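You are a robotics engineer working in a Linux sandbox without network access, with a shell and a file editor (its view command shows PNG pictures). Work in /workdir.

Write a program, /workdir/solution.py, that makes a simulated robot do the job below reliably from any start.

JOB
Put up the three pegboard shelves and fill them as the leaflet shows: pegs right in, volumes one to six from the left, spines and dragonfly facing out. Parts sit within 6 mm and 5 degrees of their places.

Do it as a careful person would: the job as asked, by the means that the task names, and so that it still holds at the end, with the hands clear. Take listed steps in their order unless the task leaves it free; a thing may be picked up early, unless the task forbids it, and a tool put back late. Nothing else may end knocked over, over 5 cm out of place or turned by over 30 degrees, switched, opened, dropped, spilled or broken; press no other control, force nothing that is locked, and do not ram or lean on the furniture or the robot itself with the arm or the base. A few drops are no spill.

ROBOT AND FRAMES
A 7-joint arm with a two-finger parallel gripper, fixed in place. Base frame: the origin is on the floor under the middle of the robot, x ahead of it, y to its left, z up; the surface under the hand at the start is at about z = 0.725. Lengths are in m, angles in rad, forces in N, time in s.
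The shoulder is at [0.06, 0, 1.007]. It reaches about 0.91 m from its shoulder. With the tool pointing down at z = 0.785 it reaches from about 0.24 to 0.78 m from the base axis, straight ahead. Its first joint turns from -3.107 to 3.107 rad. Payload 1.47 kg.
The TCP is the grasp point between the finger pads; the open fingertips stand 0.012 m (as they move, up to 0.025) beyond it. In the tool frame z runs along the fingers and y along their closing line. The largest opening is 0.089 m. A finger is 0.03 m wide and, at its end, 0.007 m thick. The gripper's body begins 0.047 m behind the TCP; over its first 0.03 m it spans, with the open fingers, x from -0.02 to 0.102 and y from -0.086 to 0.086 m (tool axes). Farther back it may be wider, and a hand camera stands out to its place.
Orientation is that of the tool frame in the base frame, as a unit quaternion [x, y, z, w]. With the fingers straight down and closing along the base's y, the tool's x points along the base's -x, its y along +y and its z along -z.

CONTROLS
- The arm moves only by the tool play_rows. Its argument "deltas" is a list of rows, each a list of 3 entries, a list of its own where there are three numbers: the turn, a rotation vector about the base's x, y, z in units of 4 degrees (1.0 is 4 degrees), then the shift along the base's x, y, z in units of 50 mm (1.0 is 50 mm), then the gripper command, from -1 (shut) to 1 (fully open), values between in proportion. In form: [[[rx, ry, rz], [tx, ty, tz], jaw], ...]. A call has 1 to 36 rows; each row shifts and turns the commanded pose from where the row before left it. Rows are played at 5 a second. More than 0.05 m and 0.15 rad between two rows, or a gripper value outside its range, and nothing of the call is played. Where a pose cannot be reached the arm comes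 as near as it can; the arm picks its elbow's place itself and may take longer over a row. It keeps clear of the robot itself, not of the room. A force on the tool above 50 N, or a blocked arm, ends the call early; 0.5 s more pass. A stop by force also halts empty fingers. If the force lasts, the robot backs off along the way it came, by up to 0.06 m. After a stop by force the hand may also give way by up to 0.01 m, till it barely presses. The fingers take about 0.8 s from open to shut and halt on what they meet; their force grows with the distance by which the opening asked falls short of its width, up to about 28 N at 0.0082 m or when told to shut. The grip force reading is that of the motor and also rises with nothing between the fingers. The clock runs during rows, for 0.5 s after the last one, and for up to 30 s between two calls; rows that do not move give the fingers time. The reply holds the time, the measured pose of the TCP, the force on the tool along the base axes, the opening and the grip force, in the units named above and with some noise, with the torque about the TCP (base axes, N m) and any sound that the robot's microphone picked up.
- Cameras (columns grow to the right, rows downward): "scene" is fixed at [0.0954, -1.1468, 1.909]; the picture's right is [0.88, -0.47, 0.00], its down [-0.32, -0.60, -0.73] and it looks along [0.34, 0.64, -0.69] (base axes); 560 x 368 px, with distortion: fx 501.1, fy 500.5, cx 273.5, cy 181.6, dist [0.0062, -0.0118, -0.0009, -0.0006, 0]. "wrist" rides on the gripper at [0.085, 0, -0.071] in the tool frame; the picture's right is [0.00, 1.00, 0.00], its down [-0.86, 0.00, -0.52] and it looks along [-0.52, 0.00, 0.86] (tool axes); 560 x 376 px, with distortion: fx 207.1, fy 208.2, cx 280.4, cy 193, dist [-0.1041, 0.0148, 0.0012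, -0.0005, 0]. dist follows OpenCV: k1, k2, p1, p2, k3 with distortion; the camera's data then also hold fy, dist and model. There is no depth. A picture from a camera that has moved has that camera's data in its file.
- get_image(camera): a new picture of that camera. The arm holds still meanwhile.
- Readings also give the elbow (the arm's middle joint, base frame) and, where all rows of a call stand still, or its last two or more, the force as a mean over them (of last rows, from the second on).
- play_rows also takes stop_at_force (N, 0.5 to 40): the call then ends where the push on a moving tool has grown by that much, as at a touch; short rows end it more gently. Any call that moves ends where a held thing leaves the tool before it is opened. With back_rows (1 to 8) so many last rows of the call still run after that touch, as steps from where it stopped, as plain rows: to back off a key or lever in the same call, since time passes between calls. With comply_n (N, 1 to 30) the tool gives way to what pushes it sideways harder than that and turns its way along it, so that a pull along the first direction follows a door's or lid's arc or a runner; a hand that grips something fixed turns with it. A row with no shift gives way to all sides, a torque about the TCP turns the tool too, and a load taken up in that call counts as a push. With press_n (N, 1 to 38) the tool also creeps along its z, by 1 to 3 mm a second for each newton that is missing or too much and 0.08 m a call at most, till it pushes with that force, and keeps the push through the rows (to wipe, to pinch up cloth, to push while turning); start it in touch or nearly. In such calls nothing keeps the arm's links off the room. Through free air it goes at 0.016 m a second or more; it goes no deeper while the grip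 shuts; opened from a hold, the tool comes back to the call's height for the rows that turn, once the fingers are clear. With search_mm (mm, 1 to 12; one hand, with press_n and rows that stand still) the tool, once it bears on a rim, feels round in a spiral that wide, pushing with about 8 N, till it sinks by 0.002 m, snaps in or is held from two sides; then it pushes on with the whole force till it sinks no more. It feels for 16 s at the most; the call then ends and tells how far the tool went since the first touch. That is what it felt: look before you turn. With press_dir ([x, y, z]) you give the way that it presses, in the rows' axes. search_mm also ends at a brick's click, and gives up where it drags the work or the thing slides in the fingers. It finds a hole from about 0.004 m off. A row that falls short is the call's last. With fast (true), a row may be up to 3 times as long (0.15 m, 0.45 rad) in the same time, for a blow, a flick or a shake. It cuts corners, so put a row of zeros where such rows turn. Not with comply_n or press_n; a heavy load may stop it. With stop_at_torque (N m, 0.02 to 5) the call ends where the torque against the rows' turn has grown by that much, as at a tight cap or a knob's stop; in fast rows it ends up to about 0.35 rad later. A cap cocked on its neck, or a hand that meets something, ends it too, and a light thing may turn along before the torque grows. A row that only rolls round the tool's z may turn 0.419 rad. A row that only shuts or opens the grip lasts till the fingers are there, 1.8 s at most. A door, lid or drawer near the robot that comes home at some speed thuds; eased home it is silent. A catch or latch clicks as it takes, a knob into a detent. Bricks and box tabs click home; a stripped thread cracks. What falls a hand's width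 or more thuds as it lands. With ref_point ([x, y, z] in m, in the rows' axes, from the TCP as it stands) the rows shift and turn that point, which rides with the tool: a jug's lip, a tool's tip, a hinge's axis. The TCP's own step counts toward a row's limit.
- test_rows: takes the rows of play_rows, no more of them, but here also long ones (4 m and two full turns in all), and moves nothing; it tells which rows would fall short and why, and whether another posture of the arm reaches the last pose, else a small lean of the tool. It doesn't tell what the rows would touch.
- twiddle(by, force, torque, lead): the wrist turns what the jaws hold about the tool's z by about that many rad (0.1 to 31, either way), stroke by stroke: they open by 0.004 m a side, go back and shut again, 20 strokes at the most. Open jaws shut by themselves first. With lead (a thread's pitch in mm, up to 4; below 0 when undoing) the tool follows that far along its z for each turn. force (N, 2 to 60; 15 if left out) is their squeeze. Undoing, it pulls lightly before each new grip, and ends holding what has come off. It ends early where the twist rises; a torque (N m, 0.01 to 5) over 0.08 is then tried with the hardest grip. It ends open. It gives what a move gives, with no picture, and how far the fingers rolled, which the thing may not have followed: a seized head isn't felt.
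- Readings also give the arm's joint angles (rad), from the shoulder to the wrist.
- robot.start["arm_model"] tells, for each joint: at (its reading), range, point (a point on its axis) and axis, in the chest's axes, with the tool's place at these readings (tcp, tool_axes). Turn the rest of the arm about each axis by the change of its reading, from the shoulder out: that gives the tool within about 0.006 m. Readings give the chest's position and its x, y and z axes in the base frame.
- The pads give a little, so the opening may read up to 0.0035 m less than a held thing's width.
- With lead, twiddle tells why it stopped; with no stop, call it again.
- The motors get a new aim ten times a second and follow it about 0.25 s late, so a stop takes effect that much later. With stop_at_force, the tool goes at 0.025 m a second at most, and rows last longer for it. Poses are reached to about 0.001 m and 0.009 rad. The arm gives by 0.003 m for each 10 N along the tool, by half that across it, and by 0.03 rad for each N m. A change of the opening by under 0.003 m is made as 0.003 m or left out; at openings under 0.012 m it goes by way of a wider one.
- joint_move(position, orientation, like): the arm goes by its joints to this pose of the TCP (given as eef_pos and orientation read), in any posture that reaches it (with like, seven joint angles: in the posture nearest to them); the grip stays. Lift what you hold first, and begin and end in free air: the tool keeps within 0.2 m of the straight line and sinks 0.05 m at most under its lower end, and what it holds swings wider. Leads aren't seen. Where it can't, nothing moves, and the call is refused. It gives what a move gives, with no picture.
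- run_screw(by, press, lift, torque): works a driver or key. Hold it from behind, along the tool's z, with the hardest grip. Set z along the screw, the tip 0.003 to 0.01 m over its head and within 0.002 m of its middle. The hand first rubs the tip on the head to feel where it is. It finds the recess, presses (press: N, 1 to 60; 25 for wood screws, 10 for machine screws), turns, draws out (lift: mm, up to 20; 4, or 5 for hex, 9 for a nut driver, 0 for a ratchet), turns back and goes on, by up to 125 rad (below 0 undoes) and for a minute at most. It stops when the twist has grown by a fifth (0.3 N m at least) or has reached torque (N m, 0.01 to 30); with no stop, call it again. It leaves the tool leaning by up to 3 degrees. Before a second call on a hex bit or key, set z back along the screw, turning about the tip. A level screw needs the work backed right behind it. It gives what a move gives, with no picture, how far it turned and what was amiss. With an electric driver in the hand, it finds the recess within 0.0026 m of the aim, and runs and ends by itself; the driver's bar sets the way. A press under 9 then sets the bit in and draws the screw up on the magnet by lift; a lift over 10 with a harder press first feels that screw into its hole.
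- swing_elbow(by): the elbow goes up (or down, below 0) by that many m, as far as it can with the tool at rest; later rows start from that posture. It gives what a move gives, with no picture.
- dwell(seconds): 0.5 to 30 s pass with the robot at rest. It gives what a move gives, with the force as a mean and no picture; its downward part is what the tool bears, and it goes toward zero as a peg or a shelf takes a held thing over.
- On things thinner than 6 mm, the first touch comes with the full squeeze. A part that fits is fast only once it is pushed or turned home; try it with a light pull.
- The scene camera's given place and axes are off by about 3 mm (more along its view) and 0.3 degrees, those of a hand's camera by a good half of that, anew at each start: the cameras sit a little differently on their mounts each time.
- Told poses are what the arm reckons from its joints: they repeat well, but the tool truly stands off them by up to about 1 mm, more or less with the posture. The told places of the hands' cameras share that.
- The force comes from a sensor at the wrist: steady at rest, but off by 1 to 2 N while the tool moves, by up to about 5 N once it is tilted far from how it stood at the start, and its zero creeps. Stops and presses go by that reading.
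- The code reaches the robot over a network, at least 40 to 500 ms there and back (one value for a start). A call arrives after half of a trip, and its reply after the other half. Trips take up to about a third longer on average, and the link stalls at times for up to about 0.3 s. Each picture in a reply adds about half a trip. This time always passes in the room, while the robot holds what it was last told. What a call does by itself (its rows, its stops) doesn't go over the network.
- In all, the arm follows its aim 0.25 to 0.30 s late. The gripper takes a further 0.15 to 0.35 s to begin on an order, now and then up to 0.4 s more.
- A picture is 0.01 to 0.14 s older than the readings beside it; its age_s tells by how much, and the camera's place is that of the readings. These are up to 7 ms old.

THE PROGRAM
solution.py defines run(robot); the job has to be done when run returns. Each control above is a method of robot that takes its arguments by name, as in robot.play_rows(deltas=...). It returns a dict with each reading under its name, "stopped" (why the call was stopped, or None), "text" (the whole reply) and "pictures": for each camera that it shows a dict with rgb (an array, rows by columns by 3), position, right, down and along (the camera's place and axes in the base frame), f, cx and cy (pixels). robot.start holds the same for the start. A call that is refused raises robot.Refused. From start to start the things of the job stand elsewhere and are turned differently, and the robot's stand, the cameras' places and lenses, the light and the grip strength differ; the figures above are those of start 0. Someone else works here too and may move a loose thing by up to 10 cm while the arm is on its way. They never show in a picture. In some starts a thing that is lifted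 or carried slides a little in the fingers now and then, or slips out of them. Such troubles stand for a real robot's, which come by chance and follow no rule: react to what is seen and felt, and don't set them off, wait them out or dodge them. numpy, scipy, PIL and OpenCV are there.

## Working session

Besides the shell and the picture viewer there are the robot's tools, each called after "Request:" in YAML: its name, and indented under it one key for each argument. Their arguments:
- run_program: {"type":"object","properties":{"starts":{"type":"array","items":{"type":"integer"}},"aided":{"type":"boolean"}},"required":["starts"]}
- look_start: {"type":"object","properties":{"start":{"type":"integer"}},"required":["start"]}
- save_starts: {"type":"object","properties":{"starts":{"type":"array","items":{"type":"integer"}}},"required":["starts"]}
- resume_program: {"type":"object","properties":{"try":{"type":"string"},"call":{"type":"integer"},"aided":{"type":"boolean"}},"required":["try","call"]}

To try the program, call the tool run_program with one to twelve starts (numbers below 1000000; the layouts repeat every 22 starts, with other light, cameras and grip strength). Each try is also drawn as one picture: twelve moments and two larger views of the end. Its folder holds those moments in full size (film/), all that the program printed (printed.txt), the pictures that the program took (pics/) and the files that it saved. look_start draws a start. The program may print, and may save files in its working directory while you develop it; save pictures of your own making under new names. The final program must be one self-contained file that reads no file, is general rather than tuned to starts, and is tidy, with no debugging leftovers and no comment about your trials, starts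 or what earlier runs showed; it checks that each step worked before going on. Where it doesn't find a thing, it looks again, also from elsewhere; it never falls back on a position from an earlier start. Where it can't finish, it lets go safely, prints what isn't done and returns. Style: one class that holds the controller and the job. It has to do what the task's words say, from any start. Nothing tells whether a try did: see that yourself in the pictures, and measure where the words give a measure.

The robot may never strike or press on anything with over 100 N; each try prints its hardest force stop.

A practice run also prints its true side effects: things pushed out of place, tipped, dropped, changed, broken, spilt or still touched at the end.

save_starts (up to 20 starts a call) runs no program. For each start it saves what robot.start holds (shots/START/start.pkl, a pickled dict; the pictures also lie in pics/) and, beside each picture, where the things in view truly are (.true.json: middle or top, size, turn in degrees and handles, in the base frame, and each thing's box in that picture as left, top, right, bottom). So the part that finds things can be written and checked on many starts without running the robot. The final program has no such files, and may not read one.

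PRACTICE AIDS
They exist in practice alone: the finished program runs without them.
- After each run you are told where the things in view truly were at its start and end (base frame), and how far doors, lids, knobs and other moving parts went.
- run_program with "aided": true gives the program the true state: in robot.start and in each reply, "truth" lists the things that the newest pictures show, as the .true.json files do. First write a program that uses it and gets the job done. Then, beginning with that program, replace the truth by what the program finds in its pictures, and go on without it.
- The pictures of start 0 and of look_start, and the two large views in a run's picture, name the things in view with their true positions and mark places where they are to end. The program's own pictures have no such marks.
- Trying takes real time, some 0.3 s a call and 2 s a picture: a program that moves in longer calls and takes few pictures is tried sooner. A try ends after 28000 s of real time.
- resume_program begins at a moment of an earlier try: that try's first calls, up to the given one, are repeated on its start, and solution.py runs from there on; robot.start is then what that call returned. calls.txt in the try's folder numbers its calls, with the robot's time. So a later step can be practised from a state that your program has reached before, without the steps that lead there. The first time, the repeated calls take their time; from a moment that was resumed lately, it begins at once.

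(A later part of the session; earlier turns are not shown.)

```bash
cd /workdir && wc -l src/*.py && cat lg.sh build.py
```

```text
  368 src/a_head.py
  283 src/b_init.py
  196 src/c_vision.py
  132 src/d_search.py
  100 src/e_survey.py
  207 src/f_plan.py
  219 src/g_handle.py
   21 src/y_dev.py
    5 src/z_tail.py
 1531 total
#!/bin/bash
# lg.sh RUN t0 t1
awk -v a=$2 -v b=$3 '$1+0>=a && $1+0<=b' runs/$1/log.txt | sed -E 's/\[(-?[0-9.]+, ){6}-?[0-9.]+\]//; s/like \[[^]]*\]//; s/stop_at_force/f/; s/  +/ /g; s/, / /g' | cut -c1-${4:-170}
import dev,sys,re
s=dev.source()
if len(sys.argv)>1 and sys.argv[1]=='final':
    s=''.join(l for l in s.splitlines(True) if not l.rstrip().endswith('#D'))
    s=re.sub(r'\n{4,}','\n\n\n',s)
elif len(sys.argv)>1: s+=open(sys.argv[1]).read()
compile(s,'solution.py','exec'); open('/workdir/solution.py','w').write(s); print(len(s.splitlines()),'lines')
```

```bash
cd /workdir && cat src/a_head.py src/b_init.py
```

```text
"""Puts up three pegboard shelves and fills them as the leaflet shows.

Everything is found with the wrist camera by fitting edge models of the parts.
Motions are planned against a world of boxes, and each step is checked by eye
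or by touch before the next one begins.

A pose is a 4x4 matrix. A box is a pose whose last row holds its half sizes.
A part's own frame lies at its middle and matches the pegboard's frame when
the part is in its place: x into the pegboard, y to the left, z up.
"""
import itertools
from types import SimpleNamespace as Record

import cv2
import numpy as np
from scipy.optimize import linear_sum_assignment
from scipy.spatial.transform import Rotation

MM = 0.001
DEG = np.pi / 180
TABLE = 0.725
CELL = 0.002
OPENING = 0.0889
CRUISE = 0.93
LEVER = 0.3
SAG = 2 * DEG
WRIST = 0.275
EASY_REACH = 0.665
FULL_REACH = 0.72
ARM_MARGIN = 0.008
EX, EY, EZ = np.eye(3)


def unit(v):
    return v / (np.linalg.norm(v, axis=-1, keepdims=True) + 1e-12)


def shift(x=0.0, y=0.0, z=0.0):
    T = np.eye(4)
    T[:3, 3] = x if np.ndim(x) else (x, y, z)
    return T


def turn(rotvec):
    T = np.eye(4)
    T[:3, :3] = Rotation.from_rotvec(rotvec).as_matrix()
    return T


def inverse(T):
    out = np.eye(4)
    out[:3, :3] = T[:3, :3].T
    out[:3, 3] = -T[:3, :3].T @ T[:3, 3]
    return out


def twisted(T, twist):
    """The pose shifted by twist[:3] and turned about its origin by twist[3:]."""
    out = turn(twist[3:]) @ T
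    out[:3, 3] = T[:3, 3] + twist[:3]
    return out


def twist_between(A, B):
    return np.r_[B[:3, 3] - A[:3, 3], Rotation.from_matrix(B[:3, :3] @ A[:3, :3].T).as_rotvec()]


def carried(T, points):
    return points @ T[:3, :3].T + T[:3, 3]


def heading(T):
    return np.arctan2(T[1, 0], T[0, 0])


def slant(tilt, yaw=0.0):
    """The tool leaning from straight down toward the yaw, camera on the far side."""
    return turn(EZ * yaw) @ turn(-EY * tilt) @ np.diag([1.0, -1.0, -1.0, 1.0])


def moved(T, x=0.0, y=0.0, z=0.0):
    return shift(x, y, z) @ T


def raised(T, height):
    """The pose, lifted to the height if it is lower."""
    return moved(T, z=max(0.0, height - T[2, 3]))


def boxes_mm(*spans):
    """Boxes from rows of x0, x1, y0, y1, z0, z1 in mm."""
    spans = np.array(spans, float).reshape(-1, 3, 2) * MM
    out = np.tile(np.eye(4), (len(spans), 1, 1))
    out[:, :3, 3] = spans.mean(2)
    out[:, 3, :3] = np.abs(np.diff(spans)[..., 0]) / 2
    return out


def posed(T, boxes):
    """The boxes carried to a pose, or to each of a stack of poses."""
    T = T[..., None, :, :]
    out = np.empty(np.broadcast_shapes(T.shape, boxes.shape))
    out[..., :3, :] = T[..., :3, :3] @ boxes[..., :3, :]
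    out[..., :3, 3] += T[..., :3, 3]
    out[..., 3, :] = boxes[..., 3, :]
    return out


def corners(box):
    return carried(box, np.array(list(itertools.product((-1, 1), repeat=3))) * box[3, :3])


def box_gaps(first, second, far=0.05):
    """For each box of second, its least distance from the boxes of first, up to far."""
    first = first.reshape(-1, 4, 4)
    offset = np.einsum('bji,abj->abi', second[:, :3, :3], first[:, None, :3, 3] - second[:, :3, 3])
    rough = np.linalg.norm(np.maximum(np.abs(offset) - second[:, 3, :3], 0), axis=2)
    a, b = np.nonzero(rough - np.linalg.norm(first[:, 3, :3], axis=1)[:, None] < far)
    t, ha, hb = offset[a, b], first[a, 3, :3], second[b, 3, :3]
    R = second[b, :3, :3].transpose(0, 2, 1) @ first[a, :3, :3]
    A = np.abs(R)
    along_b = np.abs(t) - hb - np.einsum('nij,nj->ni', A, ha)
    along_a = np.abs(np.einsum('nij,ni->nj', R, t)) - ha - np.einsum('nij,ni->nj', A, hb)
    u, v = [1, 2, 0], [2, 0, 1]
    across = (np.abs(t[:, v, None] * R[:, u] - t[:, u, None] * R[:, v])
              - hb[:, u, None] * A[:, v] - hb[:, v, None] * A[:, u]
              - ha[:, None, u] * A[:, :, v] - ha[:, None, v] * A[:, :, u])
    gap = np.where(A < 0.9999, across / np.sqrt(np.maximum(1 - R * R, 1e-6)), -1).max((1, 2), initial=-1)
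    for along in (along_a, along_b):
        apart = np.linalg.norm(np.maximum(along, 0), axis=1)
        gap = np.maximum(gap, np.where(apart > 0, apart, along.max(1, initial=-1)))
    out = np.full(len(second), far)
    np.minimum.at(out, b, gap)
    return out


def hidden(eye, points, boxes):
    """Which of the points lie behind one of the boxes as seen from the eye."""
    origin = np.einsum('bji,bj->bi', boxes[:, :3, :3], eye - boxes[:, :3, 3])[:, None]
    ray = (points - eye) @ boxes[:, :3, :3] + 1e-12
    reach = boxes[:, None, 3, :3] / np.abs(ray)
    enter, leave = (-origin / ray - reach).max(2), (-origin / ray + reach).min(2)
    return ((enter < leave) & (enter < 0.99) & (enter > 0)).any(0)


def edge(a, b, n1, n2, smooth=False, step=6.0):
    """Samples of an edge given in mm: point, direction, two face normals, smoothness."""
    a, b = np.array(a, float), np.array(b, float)
    count = max(1, int(round(np.linalg.norm(b - a) / step)))
    points = a + (np.arange(count)[:, None] + 0.5) / count * (b - a)
    return np.c_[points * MM, np.tile(np.r_[unit(b - a), n1, n2, smooth], (count, 1))]


def outline(points, normal, step=6.0):
    """Edge samples of a closed figure drawn on a face."""
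    return np.vstack([edge(a, b, normal, normal, step=step) for a, b in zip(points, np.roll(points, -1, 0))])


def prism(profile, depth, step=6.0):
    """Edge samples of a profile (y, z; anticlockwise) drawn out along x."""
    ring = np.c_[np.zeros(len(profile)), profile]
    following = np.roll(ring, -1, 0)
    normals = unit(np.cross(following - ring, EX))
    end, parts = EX * depth / 2, []
    for a, b, n, before in zip(ring, following, normals, np.roll(normals, 1, 0)):
        parts.append(edge(a - end, a + end, n, before, n @ before > 0.9, step))
        parts += [edge(a + side * end, b + side * end, n, side * EX, step=step) for side in (-1, 1)]
    return np.vstack(parts)


def cuboid(x, y, z, step=6.0):
    return prism(np.array([(-y, -z), (y, -z), (y, z), (-y, z)]) / 2, x, step)


def lathe(profile, sides=24, step=4.0):
    """Edge samples of a profile (radius, z; from the foot up) turned about z."""
    profile = np.array(profile, float)
    slopes = unit(np.diff(profile, axis=0))
    half, parts = np.pi / sides, []

    def at(angle, radius, z):
        return np.array([radius * np.cos(angle), radius * np.sin(angle), z])

    for angle, k in itertools.product(np.arange(sides) * 2 * half, range(1, len(slopes))):
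        (dr0, dz0), (dr, dz) = slopes[k - 1], slopes[k]
        parts.append(edge(at(angle - half, *profile[k]), at(angle + half, *profile[k]),
                          at(angle, dz0, -dr0), at(angle, dz, -dr), dr0 * dr + dz0 * dz > 0.7, 20))
        if abs(dz) > 0.1:
            parts.append(edge(at(angle, *profile[k]), at(angle, *profile[k + 1]),
                              at(angle - half, dz, -dr), at(angle + half, dz, -dr), True, step))
    return np.vstack(parts)


def circle(radius, count):
    angles = np.arange(count) * 2 * np.pi / count
    return radius * np.c_[np.cos(angles), np.sin(angles)]


def grid_mm(xs, ys, zs):
    return np.array(list(itertools.product(xs, ys, zs)), float) * MM


def part_kind(size, edges, patches, top=None, yaws=(0,), slack=(6, 5), rest=None, height=None, **more):
    """A kind of part, given in mm and degrees.

    patches: surface points and their normal, by name, for colour checks.
    top: height, length and width of the rectangle that it shows from above.
    yaws, slack: the turns to try at a spot, and the range of the fit from each.
    rest, height: its attitude and the height of its middle as it is handed out.
    """
    x, y, z = np.array(size) / 2
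    return Record(half=np.array([x, y, z]) * MM, box=boxes_mm((-x, x, -y, y, -z, z)), edges=edges, patches=patches,
                  top=top and np.array(top) * MM, yaws=np.array(yaws) * DEG, slack=(slack[0] * MM, slack[1] * DEG),
                  rest=np.eye(4) if rest is None else rest, height=(height or z) * MM, **more)


def board_kind(length, groove):
    notch = [(-11, -8), (-6, -3), (6, -3), (11, -8)]
    profile = [(y + dy, z) for y in (-groove, groove) for dy, z in notch]
    profile += [(length / 2, -8), (length / 2, 8), (-length / 2, 8), (-length / 2, -8)]
    return part_kind((105, length, 16), prism(np.array(profile, float), 105, 8),
                     {'body': (grid_mm([-52], range(-60, 61, 15), [2]), -EX)}, top=(111, length, 16), yaws=(0, 180),
                     slack=(6, 2), rest=turn(-EZ * np.pi / 2) @ turn(EY * np.pi / 2), height=58.5, groove=groove * MM)


QUARTER = np.linspace(0, np.pi / 2, 15)
CORE = grid_mm((-6, 0, 6), (-6, 0, 6), [0])
KINDS = {
    'peg': part_kind(
        (147, 19, 19), lathe([(0, -73.5), (7.3, -73.5), (9.5, -70), (9.5, 70), (7.3, 73.5), (0, 73.5)],
                             step=8)[:, [2, 0, 1, 5, 3, 4, 8, 6, 7, 11, 9, 10, 12]],
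        {'body': (grid_mm(range(-60, 61, 15), [0], [0]), None)}, top=(21, 147, 19), slack=(6, 3), height=21),
    'short board': board_kind(150, 40),
    'long board': board_kind(290, 120),
    'book': part_kind(
        (90, 22, 130),
        np.vstack([cuboid(90, 22, 130, 8),
                   outline([(-42.5, -9, 63), (43, -9, 63), (43, 9, 63), (-42.5, 9, 63)], EZ, 4)]),
        {'body': (grid_mm(range(-35, 36, 10), (-3, 3), [63]), EZ),
         'left': (grid_mm((-35, -20, 20, 35), [11], (-20, 0, 45, 55)), EY),
         'right': (grid_mm((-35, -20, 20, 35), [-11], (-20, 0, 45, 55)), -EY),
         'spine': (grid_mm([-45], (-4, 0, 4), range(-30, 56, 8)), -EX),
         'pages': (grid_mm([43], (-4, 0, 4), range(-30, 56, 8)), EX)}, top=(128, 86, 19)),
    'bookend': part_kind(
        (48, 40, 80), prism(np.vstack([(-20, -40), np.c_[40 * np.cos(QUARTER) - 20, 80 * np.sin(QUARTER) - 40]]), 48, 5),
        {'body': (np.vstack([CORE * 2 - (0, 0.002, z) for z in (0, 0.02)]), None)},
        yaws=range(0, 360, 30), slack=(14, 17)),
    'frame': part_kind(
        (22, 68, 88),
        np.vstack([cuboid(22, 68, 88, 5),
                   outline([(-11, -27.5, -37.5), (-11, 27.5, -37.5), (-11, 27.5, 37.5), (-11, -27.5, 37.5)], -EX)]),
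        {'body': (grid_mm((-4, 4), range(-24, 25, 12), [44]), EZ),
         'picture': (grid_mm([-11], (-18, -10, 10, 18), (-20, -10, 26, 30)), -EX),
         'back': (grid_mm([11], (-18, -10, 10, 18), (-20, -10, 26, 30)), EX)}, top=(88, 68, 22), yaws=(90, 270)),
    'vase': part_kind(
        (46, 46, 95), lathe([(0, -47.5), (16.5, -47.5), (22.7, -34), (23, -10), (10.7, 22), (10.7, 43), (11.5, 47),
                             (8, 47.5), (0, 0)]),
        {'body': (np.vstack([CORE * 2 - (0, 0, z) for z in (0.01, 0.025)]), None)}, slack=(16, 0)),
    'plant': part_kind(
        (49, 49, 80), lathe([(0, -40), (18.5, -40), (24.7, 10), (0, 10)]),
        {'body': (CORE * 2 - (0, 0, 0.025), None), 'leaves': (CORE + (0, 0, 0.028), None)}, slack=(16, 0)),
}


def grasp(point, tilt, yaw, width, cost, final=False):
    """A way to hold a part: the tool's pose in its frame. Final ones also serve to put it in its place."""
    return Record(T=shift(np.array(point) * MM) @ slant(tilt * DEG, yaw * DEG), width=width * MM, cost=cost, final=final)


def lead(tilt):
    """How far, in mm, a finger's foremost corner stands ahead of the TCP."""
    return 24 * np.sin(tilt * DEG) + 15.5 * np.cos(tilt * DEG)


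def ahead(distance, yaw, z):
    return distance * np.cos(yaw * DEG), distance * np.sin(yaw * DEG), z


def board_grasps(offsets):
    """Holds by the front edge, with the fingers on the two faces."""
    return [Record(T=shift(-0.0385, y * MM) @ turn(EZ * yaw * DEG) @ turn(EY * np.pi / 2) @ turn(EZ * roll * DEG),
                   width=0.016, cost=abs(yaw) / 40 + abs(y) / 30, final=True)
            for y in offsets for yaw in (0, 15, -15, 30, -30) for roll in (90, -90)]


GRASPS = {
    'peg': [grasp((-17, 0, 13), tilt, 0, 19, abs(tilt - 48) / 15, True) for tilt in (40, 48, 56)],
    'short board': board_grasps([0]),
    'long board': board_grasps([0, -20, 20, -40, 40]),
    'book': [grasp((-17 - lead(tilt), 0, 46), tilt, 0, 22, abs(tilt - 25) / 40, True) for tilt in (5, 18, 30, 45, 58)]
            + [grasp(ahead(x, yaw, z), tilt, yaw, 22, abs(x) / 60 + abs(tilt) / 80 + (z > 60) * 2)
               for x, z, tilts in ((-28, 48, (-30, -15, 0, 15, 30, 45)), (0, 50, (-30, -15, 0, 15, 30)),
                                   (24, 48, (-20, 0, 20)), (-20, 74, (0, 15, 30)), (10, 74, (-15, 0, 15)))
               for tilt in tilts for yaw in (0, 180)],
    'bookend': [grasp((-12, -1, 4), tilt, 0, 38, abs(tilt - 60) / 30, True) for tilt in (48, 60, 72)]
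               + [grasp((lead(tilt) + 8, -1, 2), tilt, 180, 38, abs(tilt - 76) / 30, True) for tilt in (64, 76)]
               + [grasp(np.add(ahead(-tilt / 7, yaw, 14 - abs(tilt) / 7), (0, -4, 0)), tilt, yaw, 48, abs(tilt) / 80)
                  for tilt in (-25, 0, 20, 40, 58, 74) for yaw in (90, 270)]
               + [grasp(ahead(-6, yaw, 10), tilt, yaw, 37, 1.5) for tilt in (-25, 0, 20, 36) for yaw in (0, 180)],
    'frame': [grasp((-5, 0, 16), tilt, 0, 68, abs(tilt - 52) / 30, True) for tilt in (52, 62)]
             + [grasp(ahead(x, yaw, 28), tilt, yaw, width, abs(tilt) / 80 + abs(x) / 40)
                for tilt in (-25, 0, 18, 32, 46)
                for yaw, width, x in ((0, 68, 0), (180, 68, 0), (90, 22, 0), (270, 22, 0), (90, 22, -24), (270, 22, -24))],
    'vase': [grasp((-4, 0, z), tilt, 0, 22, cost, tilt > 30)
             for tilt, z, cost in ((50, 46, 0), (60, 42, 0.3), (72, 38, 0.8), (38, 48, 0.3), (20, 48, 0.3), (0, 45, 0.5))],
    'plant': [grasp((-5, 0, z), tilt, 0, 48, cost, tilt > 30)
              for tilt, z, cost in ((55, -2, 0), (65, -2, 0.3), (42, 0, 0.3), (25, 4, 1), (5, 6, 2))],
}
# How far, in degrees, the closing fingers may turn a part that cannot be taken square.
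TWISTS = {'book': (0, 12, -12, 24, -24), 'bookend': (0, 14, -14), 'frame': (0, 12, -12)}
# How far a part is set down short of its place when the fingers have no room there.
PROUD = {'book': 0.032, 'bookend': 0.041}
# Where, in turn, a peg's tip feels for its hole: to the left and up.
PECKS = np.vstack([(0, 0), circle(2.6, 4)[[3, 1, 0, 2]], circle(5, 10)]) * MM
# Turns about its own z that leave a part looking the same.
SYMMETRY = {'peg': 2, 'short board': 2, 'long board': 2, 'vase': 18, 'plant': 18}
COVERS = np.log([(45, 65, 125), (50, 95, 62), (145, 45, 45), (205, 195, 165), (35, 115, 115), (95, 62, 45)])

# The leaflet, step by step: name, kind, place of the middle in the pegboard's frame (mm), turn (degrees).
LEAFLET = (
    [(f'peg {k + 1}', 'peg', (-37.5, y, z), 0)
     for k, (y, z) in enumerate(((280, 165), (200, 165), (120, 85), (-120, 85), (-200, 245), (-280, 245)))]
    + [('long board', 'long board', (-53.5, 0, 97.5), 0), ('left board', 'short board', (-53.5, 240, 177.5), 0),
       ('right board', 'short board', (-53.5, -240, 257.5), 0), ('left bookend', 'bookend', (-53, 90, 145.5), 0)]
    + [(f'volume {k + 1}', 'book', (-53, 58 - 23.2 * k, 170.5), 0) for k in range(6)]
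< truncated lines 326-351 >
... 5, 4, (-52, 52, -52, 52, -330, -130)),
             (4, 4, 5, 4, (-48, 48, -92, 92, -130, 48)), (5, 4, 5, 6, (-122, 45, -48, 48, -70, 45))]
HAND_MARGINS = np.array([1.5, 1.5, 2] * 2 + [4] * 8) * MM
CAMERA = np.array([0.085, 0, -0.071])


def hand_boxes(width):
    """The gripper in the tool frame at an opening: six finger boxes, then its body, then the camera."""
    w = width / MM / 2
    tip = np.interp(2 * w, (0, 22, 44, 66, 89), (25, 24.2, 22, 18, 12))
    wide = np.interp(2 * w, (0, 22, 44, 89), (50, 60, 70, 86))
    fingers = [span for s in (-1, 1) for span in (
        (-15.5, 15.5, s * w, s * (w + 7.5), tip - 12, tip),
        (-15.5, 15.5, s * w, s * (w + 13), tip - 42, tip - 12),
        (-12, 12, s * (w + 1), s * (w + 20), -50, tip - 42))]
    return boxes_mm(*fingers, (-9, 9, -wide + 10, wide - 10, -60, -42), (-9, 9, -wide, wide, -88, -55),
                    (-25, 25, -50, 50, -70, -47), (-37, 37, -50, 50, -155, -70), (-60, -37, -18, 18, -122, -84),
                    (-42, 42, -56, 42, -235, -155), (35, 90, -12, 12, -132, -95), (76, 107, -22, 22, -102, -66))
class ShelfJob:
    """The arm's controller, the eye and the job itself. A step that fails raises RuntimeError."""

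    def __init__(self, robot):
        self.robot = robot
        self.random = np.random.default_rng(0)
        self.mount = np.eye(4)
        self.cast = np.zeros(3)
        self.masks = {}
        self.board = None
        self.fixed = np.concatenate([boxes_mm((190, 1200, -1500, 800, 600, TABLE / MM)), OWN_BASE])
        self.things = []
        self.held = None
        self.jaw = 1.0
        self.read_arm(robot.start)
        self.note(robot.start)

    # -------------------------------------------------------------- kinematics

    def read_arm(self, start):
        model = start['arm_model']
        chest = np.eye(4)
        chest[:3] = np.c_[np.transpose(start['chest axes']), start['chest position']]
        self.joints_at, self.limits = np.array(model['at']), np.array(model['range']).T
        self.points = carried(chest, np.array(model['point']))
        self.axes = unit(np.array(model['axis']) @ chest[:3, :3].T)
        self.screws = np.zeros((7, 4, 4))
        self.screws[:, :3, :3] = np.cross(np.eye(3), self.axes[:, None])
        self.screws[:, :3, 3] = np.cross(self.points, self.axes)
        self.tool_at = chest @ shift(model['tcp']) @ turn(
            Rotation.from_matrix(np.transpose(model['tool_axes'])).as_rotvec())
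        links = []
        for _, origin, y, z, span in ARM_LINKS:
            frame = shift(self.points[origin])
            frame[:3, :3] = np.c_[np.cross(self.axes[y], self.axes[z]), self.axes[y], self.axes[z]]
            links.append(posed(frame, boxes_mm(span)))
        self.link_boxes = links

    def chain(self, q):
        """The motion of each link for a stack of postures."""
        angle = (np.atleast_2d(q) - self.joints_at).T[..., None, None]
        steps = (np.eye(4) + np.sin(angle) * self.screws[:, None]
                 + (1 - np.cos(angle)) * (self.screws @ self.screws)[:, None])
        return np.array(list(itertools.accumulate(steps, np.matmul)))

    def tool_of(self, q):
        return self.chain(q)[6] @ self.tool_at

    def jacobian(self, q):
        links = self.chain(q)
        tool = links[6] @ self.tool_at
        axes = np.einsum('jnab,jb->nja', links[..., :3, :3], self.axes)
        points = np.einsum('jnab,jb->nja', links[..., :3, :3], self.points) + links[..., :3, 3].swapaxes(0, 1)
        return tool, np.concatenate([np.cross(axes, tool[:, None, :3, 3] - points), LEVER * axes], 2).swapaxes(1, 2)

    def solve(self, T, q, rounds):
        """Steps a stack of postures toward a tool pose by the least joint motion; tells which got there."""
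        for _ in range(rounds + 1):
            tool, J = self.jacobian(q)
            miss = np.c_[T[:3, 3] - tool[:, :3, 3],
                         LEVER * Rotation.from_matrix(T[:3, :3] @ tool[:, :3, :3].swapaxes(1, 2)).as_rotvec()]
            there = np.linalg.norm(miss, axis=1) < 0.0005
            if there.all():
                break
            step = (J.swapaxes(1, 2) @ np.linalg.solve(J @ J.swapaxes(1, 2) + 1e-4 * np.eye(6), miss[..., None]))[..., 0]
            step *= np.minimum(1, 0.4 / (np.abs(step).max(1, keepdims=True) + 1e-9))
            q = np.clip(q + step, self.limits[0] + 0.04, self.limits[1] - 0.04)
        return q, there

    def strain(self, q):
        """A cost for postures near a joint's end, near a singularity or with the elbow swung far out."""
        room = np.minimum(q - self.limits[0], self.limits[1] - q)
        weakest = np.linalg.svd(self.jacobian(q)[1], compute_uv=False)[:, -1]
        return (6 * np.maximum(0.35 - room, 0).sum(1) + 40 * np.maximum(0.075 - weakest, 0)
                + 0.8 * np.maximum(np.abs(q[:, 2]) - 0.6, 0) + 2 * np.maximum(-0.9 - q[:, 1], 0))

    def arm_boxes(self, q):
        links = self.chain(q)
        return np.concatenate([posed(links[entry[0]], box) for entry, box in zip(ARM_LINKS, self.link_boxes)], 1)

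    # ------------------------------------------------------------------ motion

    def note(self, reply):
        self.T = shift(reply['eef_pos']) @ turn(Rotation.from_quat(reply['orientation']).as_rotvec())
        self.q = np.array(reply['joint angles'], float)
        self.force = np.array(reply['wrist_force'], float)
        self.width = reply['gripper_width']
        self.stopped = reply['stopped']
        self.reply = reply  #D
        return reply

    def row(self, twist=np.zeros(6)):
        return [(twist[3:] / (4 * DEG)).tolist(), (twist[:3] / 0.05).tolist(), self.jaw]

    def play(self, rows, **options):
        self.note(self.robot.play_rows(deltas=rows, **options))
        self.log('play', len(rows), options)  #D
        return not self.stopped

    def move(self, *path, step=0.03, **options):
        """Goes through the tool poses in straight lines; false if something stopped the move."""
        for index, goal in enumerate(path):
            rows, start = [], self.T
            for _ in range(3):
                way = twist_between(start, goal)
                count = max(1, int(np.ceil(max(np.linalg.norm(way[:3]), np.linalg.norm(way[3:]) * LEVER) / step)))
                if not self.play([self.row(way / count)] * min(count, 36), **options):
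                    return False
                if count <= 36:
                    break
                start = self.T
        return True

    def arrive(self, T, step=0.03):
        """Moves to a pose in free air and takes out what is left of the error."""
        if not self.move(T, step=step):
            return False
        miss = twist_between(self.T, T)
        return max(np.linalg.norm(miss[:3]), 0.1 * np.linalg.norm(miss[3:])) < 0.0008 or self.move(T)

    def set_jaws(self, width):
        jaw = float(np.clip(2 * width / OPENING - 1, -1, 1))
        if jaw != self.jaw:
            self.jaw = jaw
            self.play([self.row()])
            for _ in range(2):
                if width > 0 and abs(self.width - width) > 0.003:
                    self.play([self.row()] * 2)

    def swing(self, q):
        """A joint move to a posture; false if it was refused or stopped."""
        T = self.tool_of(q)[0]
        try:
            self.note(self.robot.joint_move(position=T[:3, 3].tolist(), like=q.tolist(),
                                            orientation=Rotation.from_matrix(T[:3, :3]).as_quat().tolist()))
        except self.robot.Refused as error:
            self.log('refused', error)  #D
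            return False
        self.log('swing', 'like', q.round(2), 'off', np.abs(q - self.q).max().round(2))  #D
        return not self.stopped

    def look(self):
        reply = self.robot.get_image(camera='wrist')
        self.truth = reply.get('truth')  #D
        return self.view_from(reply['pictures']['wrist'])

    # --------------------------------------------------------------- clearance

    def world(self, *left_out):
        """All boxes but those of the given things, each with its thing if that may be set aside."""
        things = [thing for thing in self.things if thing.T is not None and thing is not self.held
                  and not any(thing is other for other in left_out)]
        return Record(boxes=np.concatenate([self.fixed] + [posed(thing.T, thing.shape.box) for thing in things]),
                      owners=[None] * len(self.fixed) + [thing.name if thing.movable else None for thing in things])

    @staticmethod
    def swept(path, step=0.015):
        poses = [path[0]]
        for start, goal in zip(path, path[1:]):
            way = twist_between(start, goal)
            count = int(max(np.linalg.norm(way[:3]), np.linalg.norm(way[3:]) * LEVER) / step) + 1
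            poses += [twisted(start, way * (k + 1) / count) for k in range(count)]
        return np.array(poses)

    @staticmethod
    def judge(boxes, world, need=0.0):
        """What the boxes would touch (None stands for anything fixed), and a cost for near misses."""
        gaps = box_gaps(boxes, world.boxes, need + 0.015) - need
        return {world.owners[k] for k in np.nonzero(gaps < 0)[0]}, float((1 - np.maximum(gaps, 0) / 0.015).sum())

    def hand_clash(self, path, width, world):
        hand = hand_boxes(width)
        hand[:, 3, :3] += HAND_MARGINS[:, None]
        return self.judge(posed(self.swept(path), hand), world)

    def airborne(self):
        """The hand and its load as boxes in the tool frame."""
        load = [posed(self.held.grip, self.held.shape.box)] if self.held else []
        return np.concatenate([hand_boxes(self.width)] + load)

    def follow(self, q, path):
        """The postures that rows along a path lead through, for a stack of first postures."""
        trail, fine = [], np.ones(len(q), bool)
        for T in self.swept(path, 0.03):
            before = q
            q, there = self.solve(T, q, 4)
            fine &= there & (np.abs(q - before).max(1) < 0.4)
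            trail.append(q)
            if not fine.any():
                break
        return np.stack(trail, 1), fine

    def trail_cost(self, trail, world):
        touched, near = self.judge(self.arm_boxes(trail), world, ARM_MARGIN)
        return touched, self.strain(trail).max() + 0.3 * near

    def postures(self, path, world, draws=40):
        """Postures at a path's first pose from which rows can follow it, as (blockers, cost, posture)."""
        key = max(path, key=lambda T: np.linalg.norm(carried(T, -0.25 * EZ) - self.points[1]))
        place = next(k for k, T in enumerate(path) if T is key)
        seeds = self.random.uniform([-0.7, -0.3, -0.5, 0.7, -2.9, -1.2, -2.5], [0.7, 0.8, 0.5, 2.0, 2.9, 2.0, 2.5],
                                    (draws, 7))
        seeds[::4, 4] *= 0.2
        seeds[:, 0] += np.arctan2(*(carried(key, -0.2 * EZ) - self.points[0])[1::-1])
        q, there = self.solve(key, np.vstack([self.q, seeds]), 30)
        if not there.any():
            return []
        trail, fine = self.follow(q[there], path[place::-1])
        if not fine.any():
            return []
        trail, fine = self.follow(trail[fine, -1], path)
        trail, found = trail[fine], []
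        for each in trail:
            touched, cost = self.trail_cost(each, world)
            if None not in touched:
                found.append((touched, cost + 0.1 * np.abs(each[0] - self.q).sum(), each[0]))
        return sorted(found, key=lambda entry: 10 * len(entry[0]) + entry[1])

    def joint_line_clear(self, a, b, world, need):
        line = np.linspace(a, b, int(np.abs(b - a).max() / 0.05) + 2)
        return not (self.judge(posed(self.tool_of(line), self.airborne()), world, need)[0]
                    or self.judge(self.arm_boxes(line), world, min(need, ARM_MARGIN))[0])

    def joint_route(self, goal, world):
        """Postures that lead to the goal by clear straight lines in joint space, or None."""
        ends = np.array([self.q, goal])
        need = min(0.025, 0.7 * box_gaps(posed(self.tool_of(ends), self.airborne()), world.boxes).min())
        if self.joint_line_clear(*ends, world, need):
            return [goal]
        for count in (1,) * 40 + (2,) * 80:
            share = np.linspace(0, 1, count + 2)[1:-1, None] if count == 1 else np.array([[0.1], [0.9]])
            vias = ends[0] + share * (ends[1] - ends[0]) + self.random.normal(0, 0.2, (count, 7))
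            vias[:, 1] -= self.random.uniform(0.1, 0.8)
            vias[:, 3] += self.random.uniform(-0.4, 0.4)
            route = [self.q, *np.clip(vias, self.limits[0] + 0.15, self.limits[1] - 0.15), goal]
            if self.strain(np.array(route[1:-1])).max() < 3 and all(
                    self.joint_line_clear(a, b, world, need) for a, b in zip(route, route[1:])):
                return route[1:]
        return None

    def next_leg(self, goal):
        """As much of the joint line to the goal as keeps the tool near its own straight line."""
        for share in (1, 0.7, 0.5, 0.35, 0.25):
            end = self.q + share * (goal - self.q)
            places = self.tool_of(np.linspace(self.q, end, 15))[:, :3, 3]
            if (np.linalg.norm(places - np.linspace(places[0], places[-1], 15), axis=1).max() < 0.14
                    and places[:, 2].min() > places[[0, -1], 2].min() - 0.035):
                break
        return end

    def travel(self, goal, world):
        """Goes to a posture by joint moves; false if no way is found or the way is cut short."""
        for via in self.joint_route(goal, world) or []:
            for _ in range(14):
                leg = self.next_leg(via)
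                if not self.swing(leg):
                    return False
                if np.allclose(leg, via):
                    break
        return np.linalg.norm(self.T[:3, 3] - self.tool_of(goal)[0, :3, 3]) < 0.02

    def can_follow(self, path, world, limit):
        trail, fine = self.follow(self.q[None], [self.T] + path)
        if not fine[0]:
            return False
        touched, cost = self.trail_cost(trail[0], world)
        return not touched and cost < limit

    def go_to_start(self, path):
        """Brings the tool to a path's first pose, in a posture from which rows can follow the path."""
        world, load = self.world(), self.held
        ends = posed(np.array([self.T, path[0]]), self.airborne())
        need = min(0.02, 0.7 * box_gaps(ends, world.boxes).min())
        if (not self.judge(posed(self.swept([self.T, path[0]]), self.airborne()), world, need)[0]
                and self.can_follow(path, world, 0.8)):
            if self.move(path[0], step=0.04) and self.can_follow(path, world, 2.0):
                return
            self.check_load()
        for touched, cost, q in self.postures(path, world, 240)[:8]:
            if not touched and self.travel(q, world) and self.can_follow(path, world, cost + 1.5):
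                return
            self.check_load()
        raise RuntimeError('found no way there')
```

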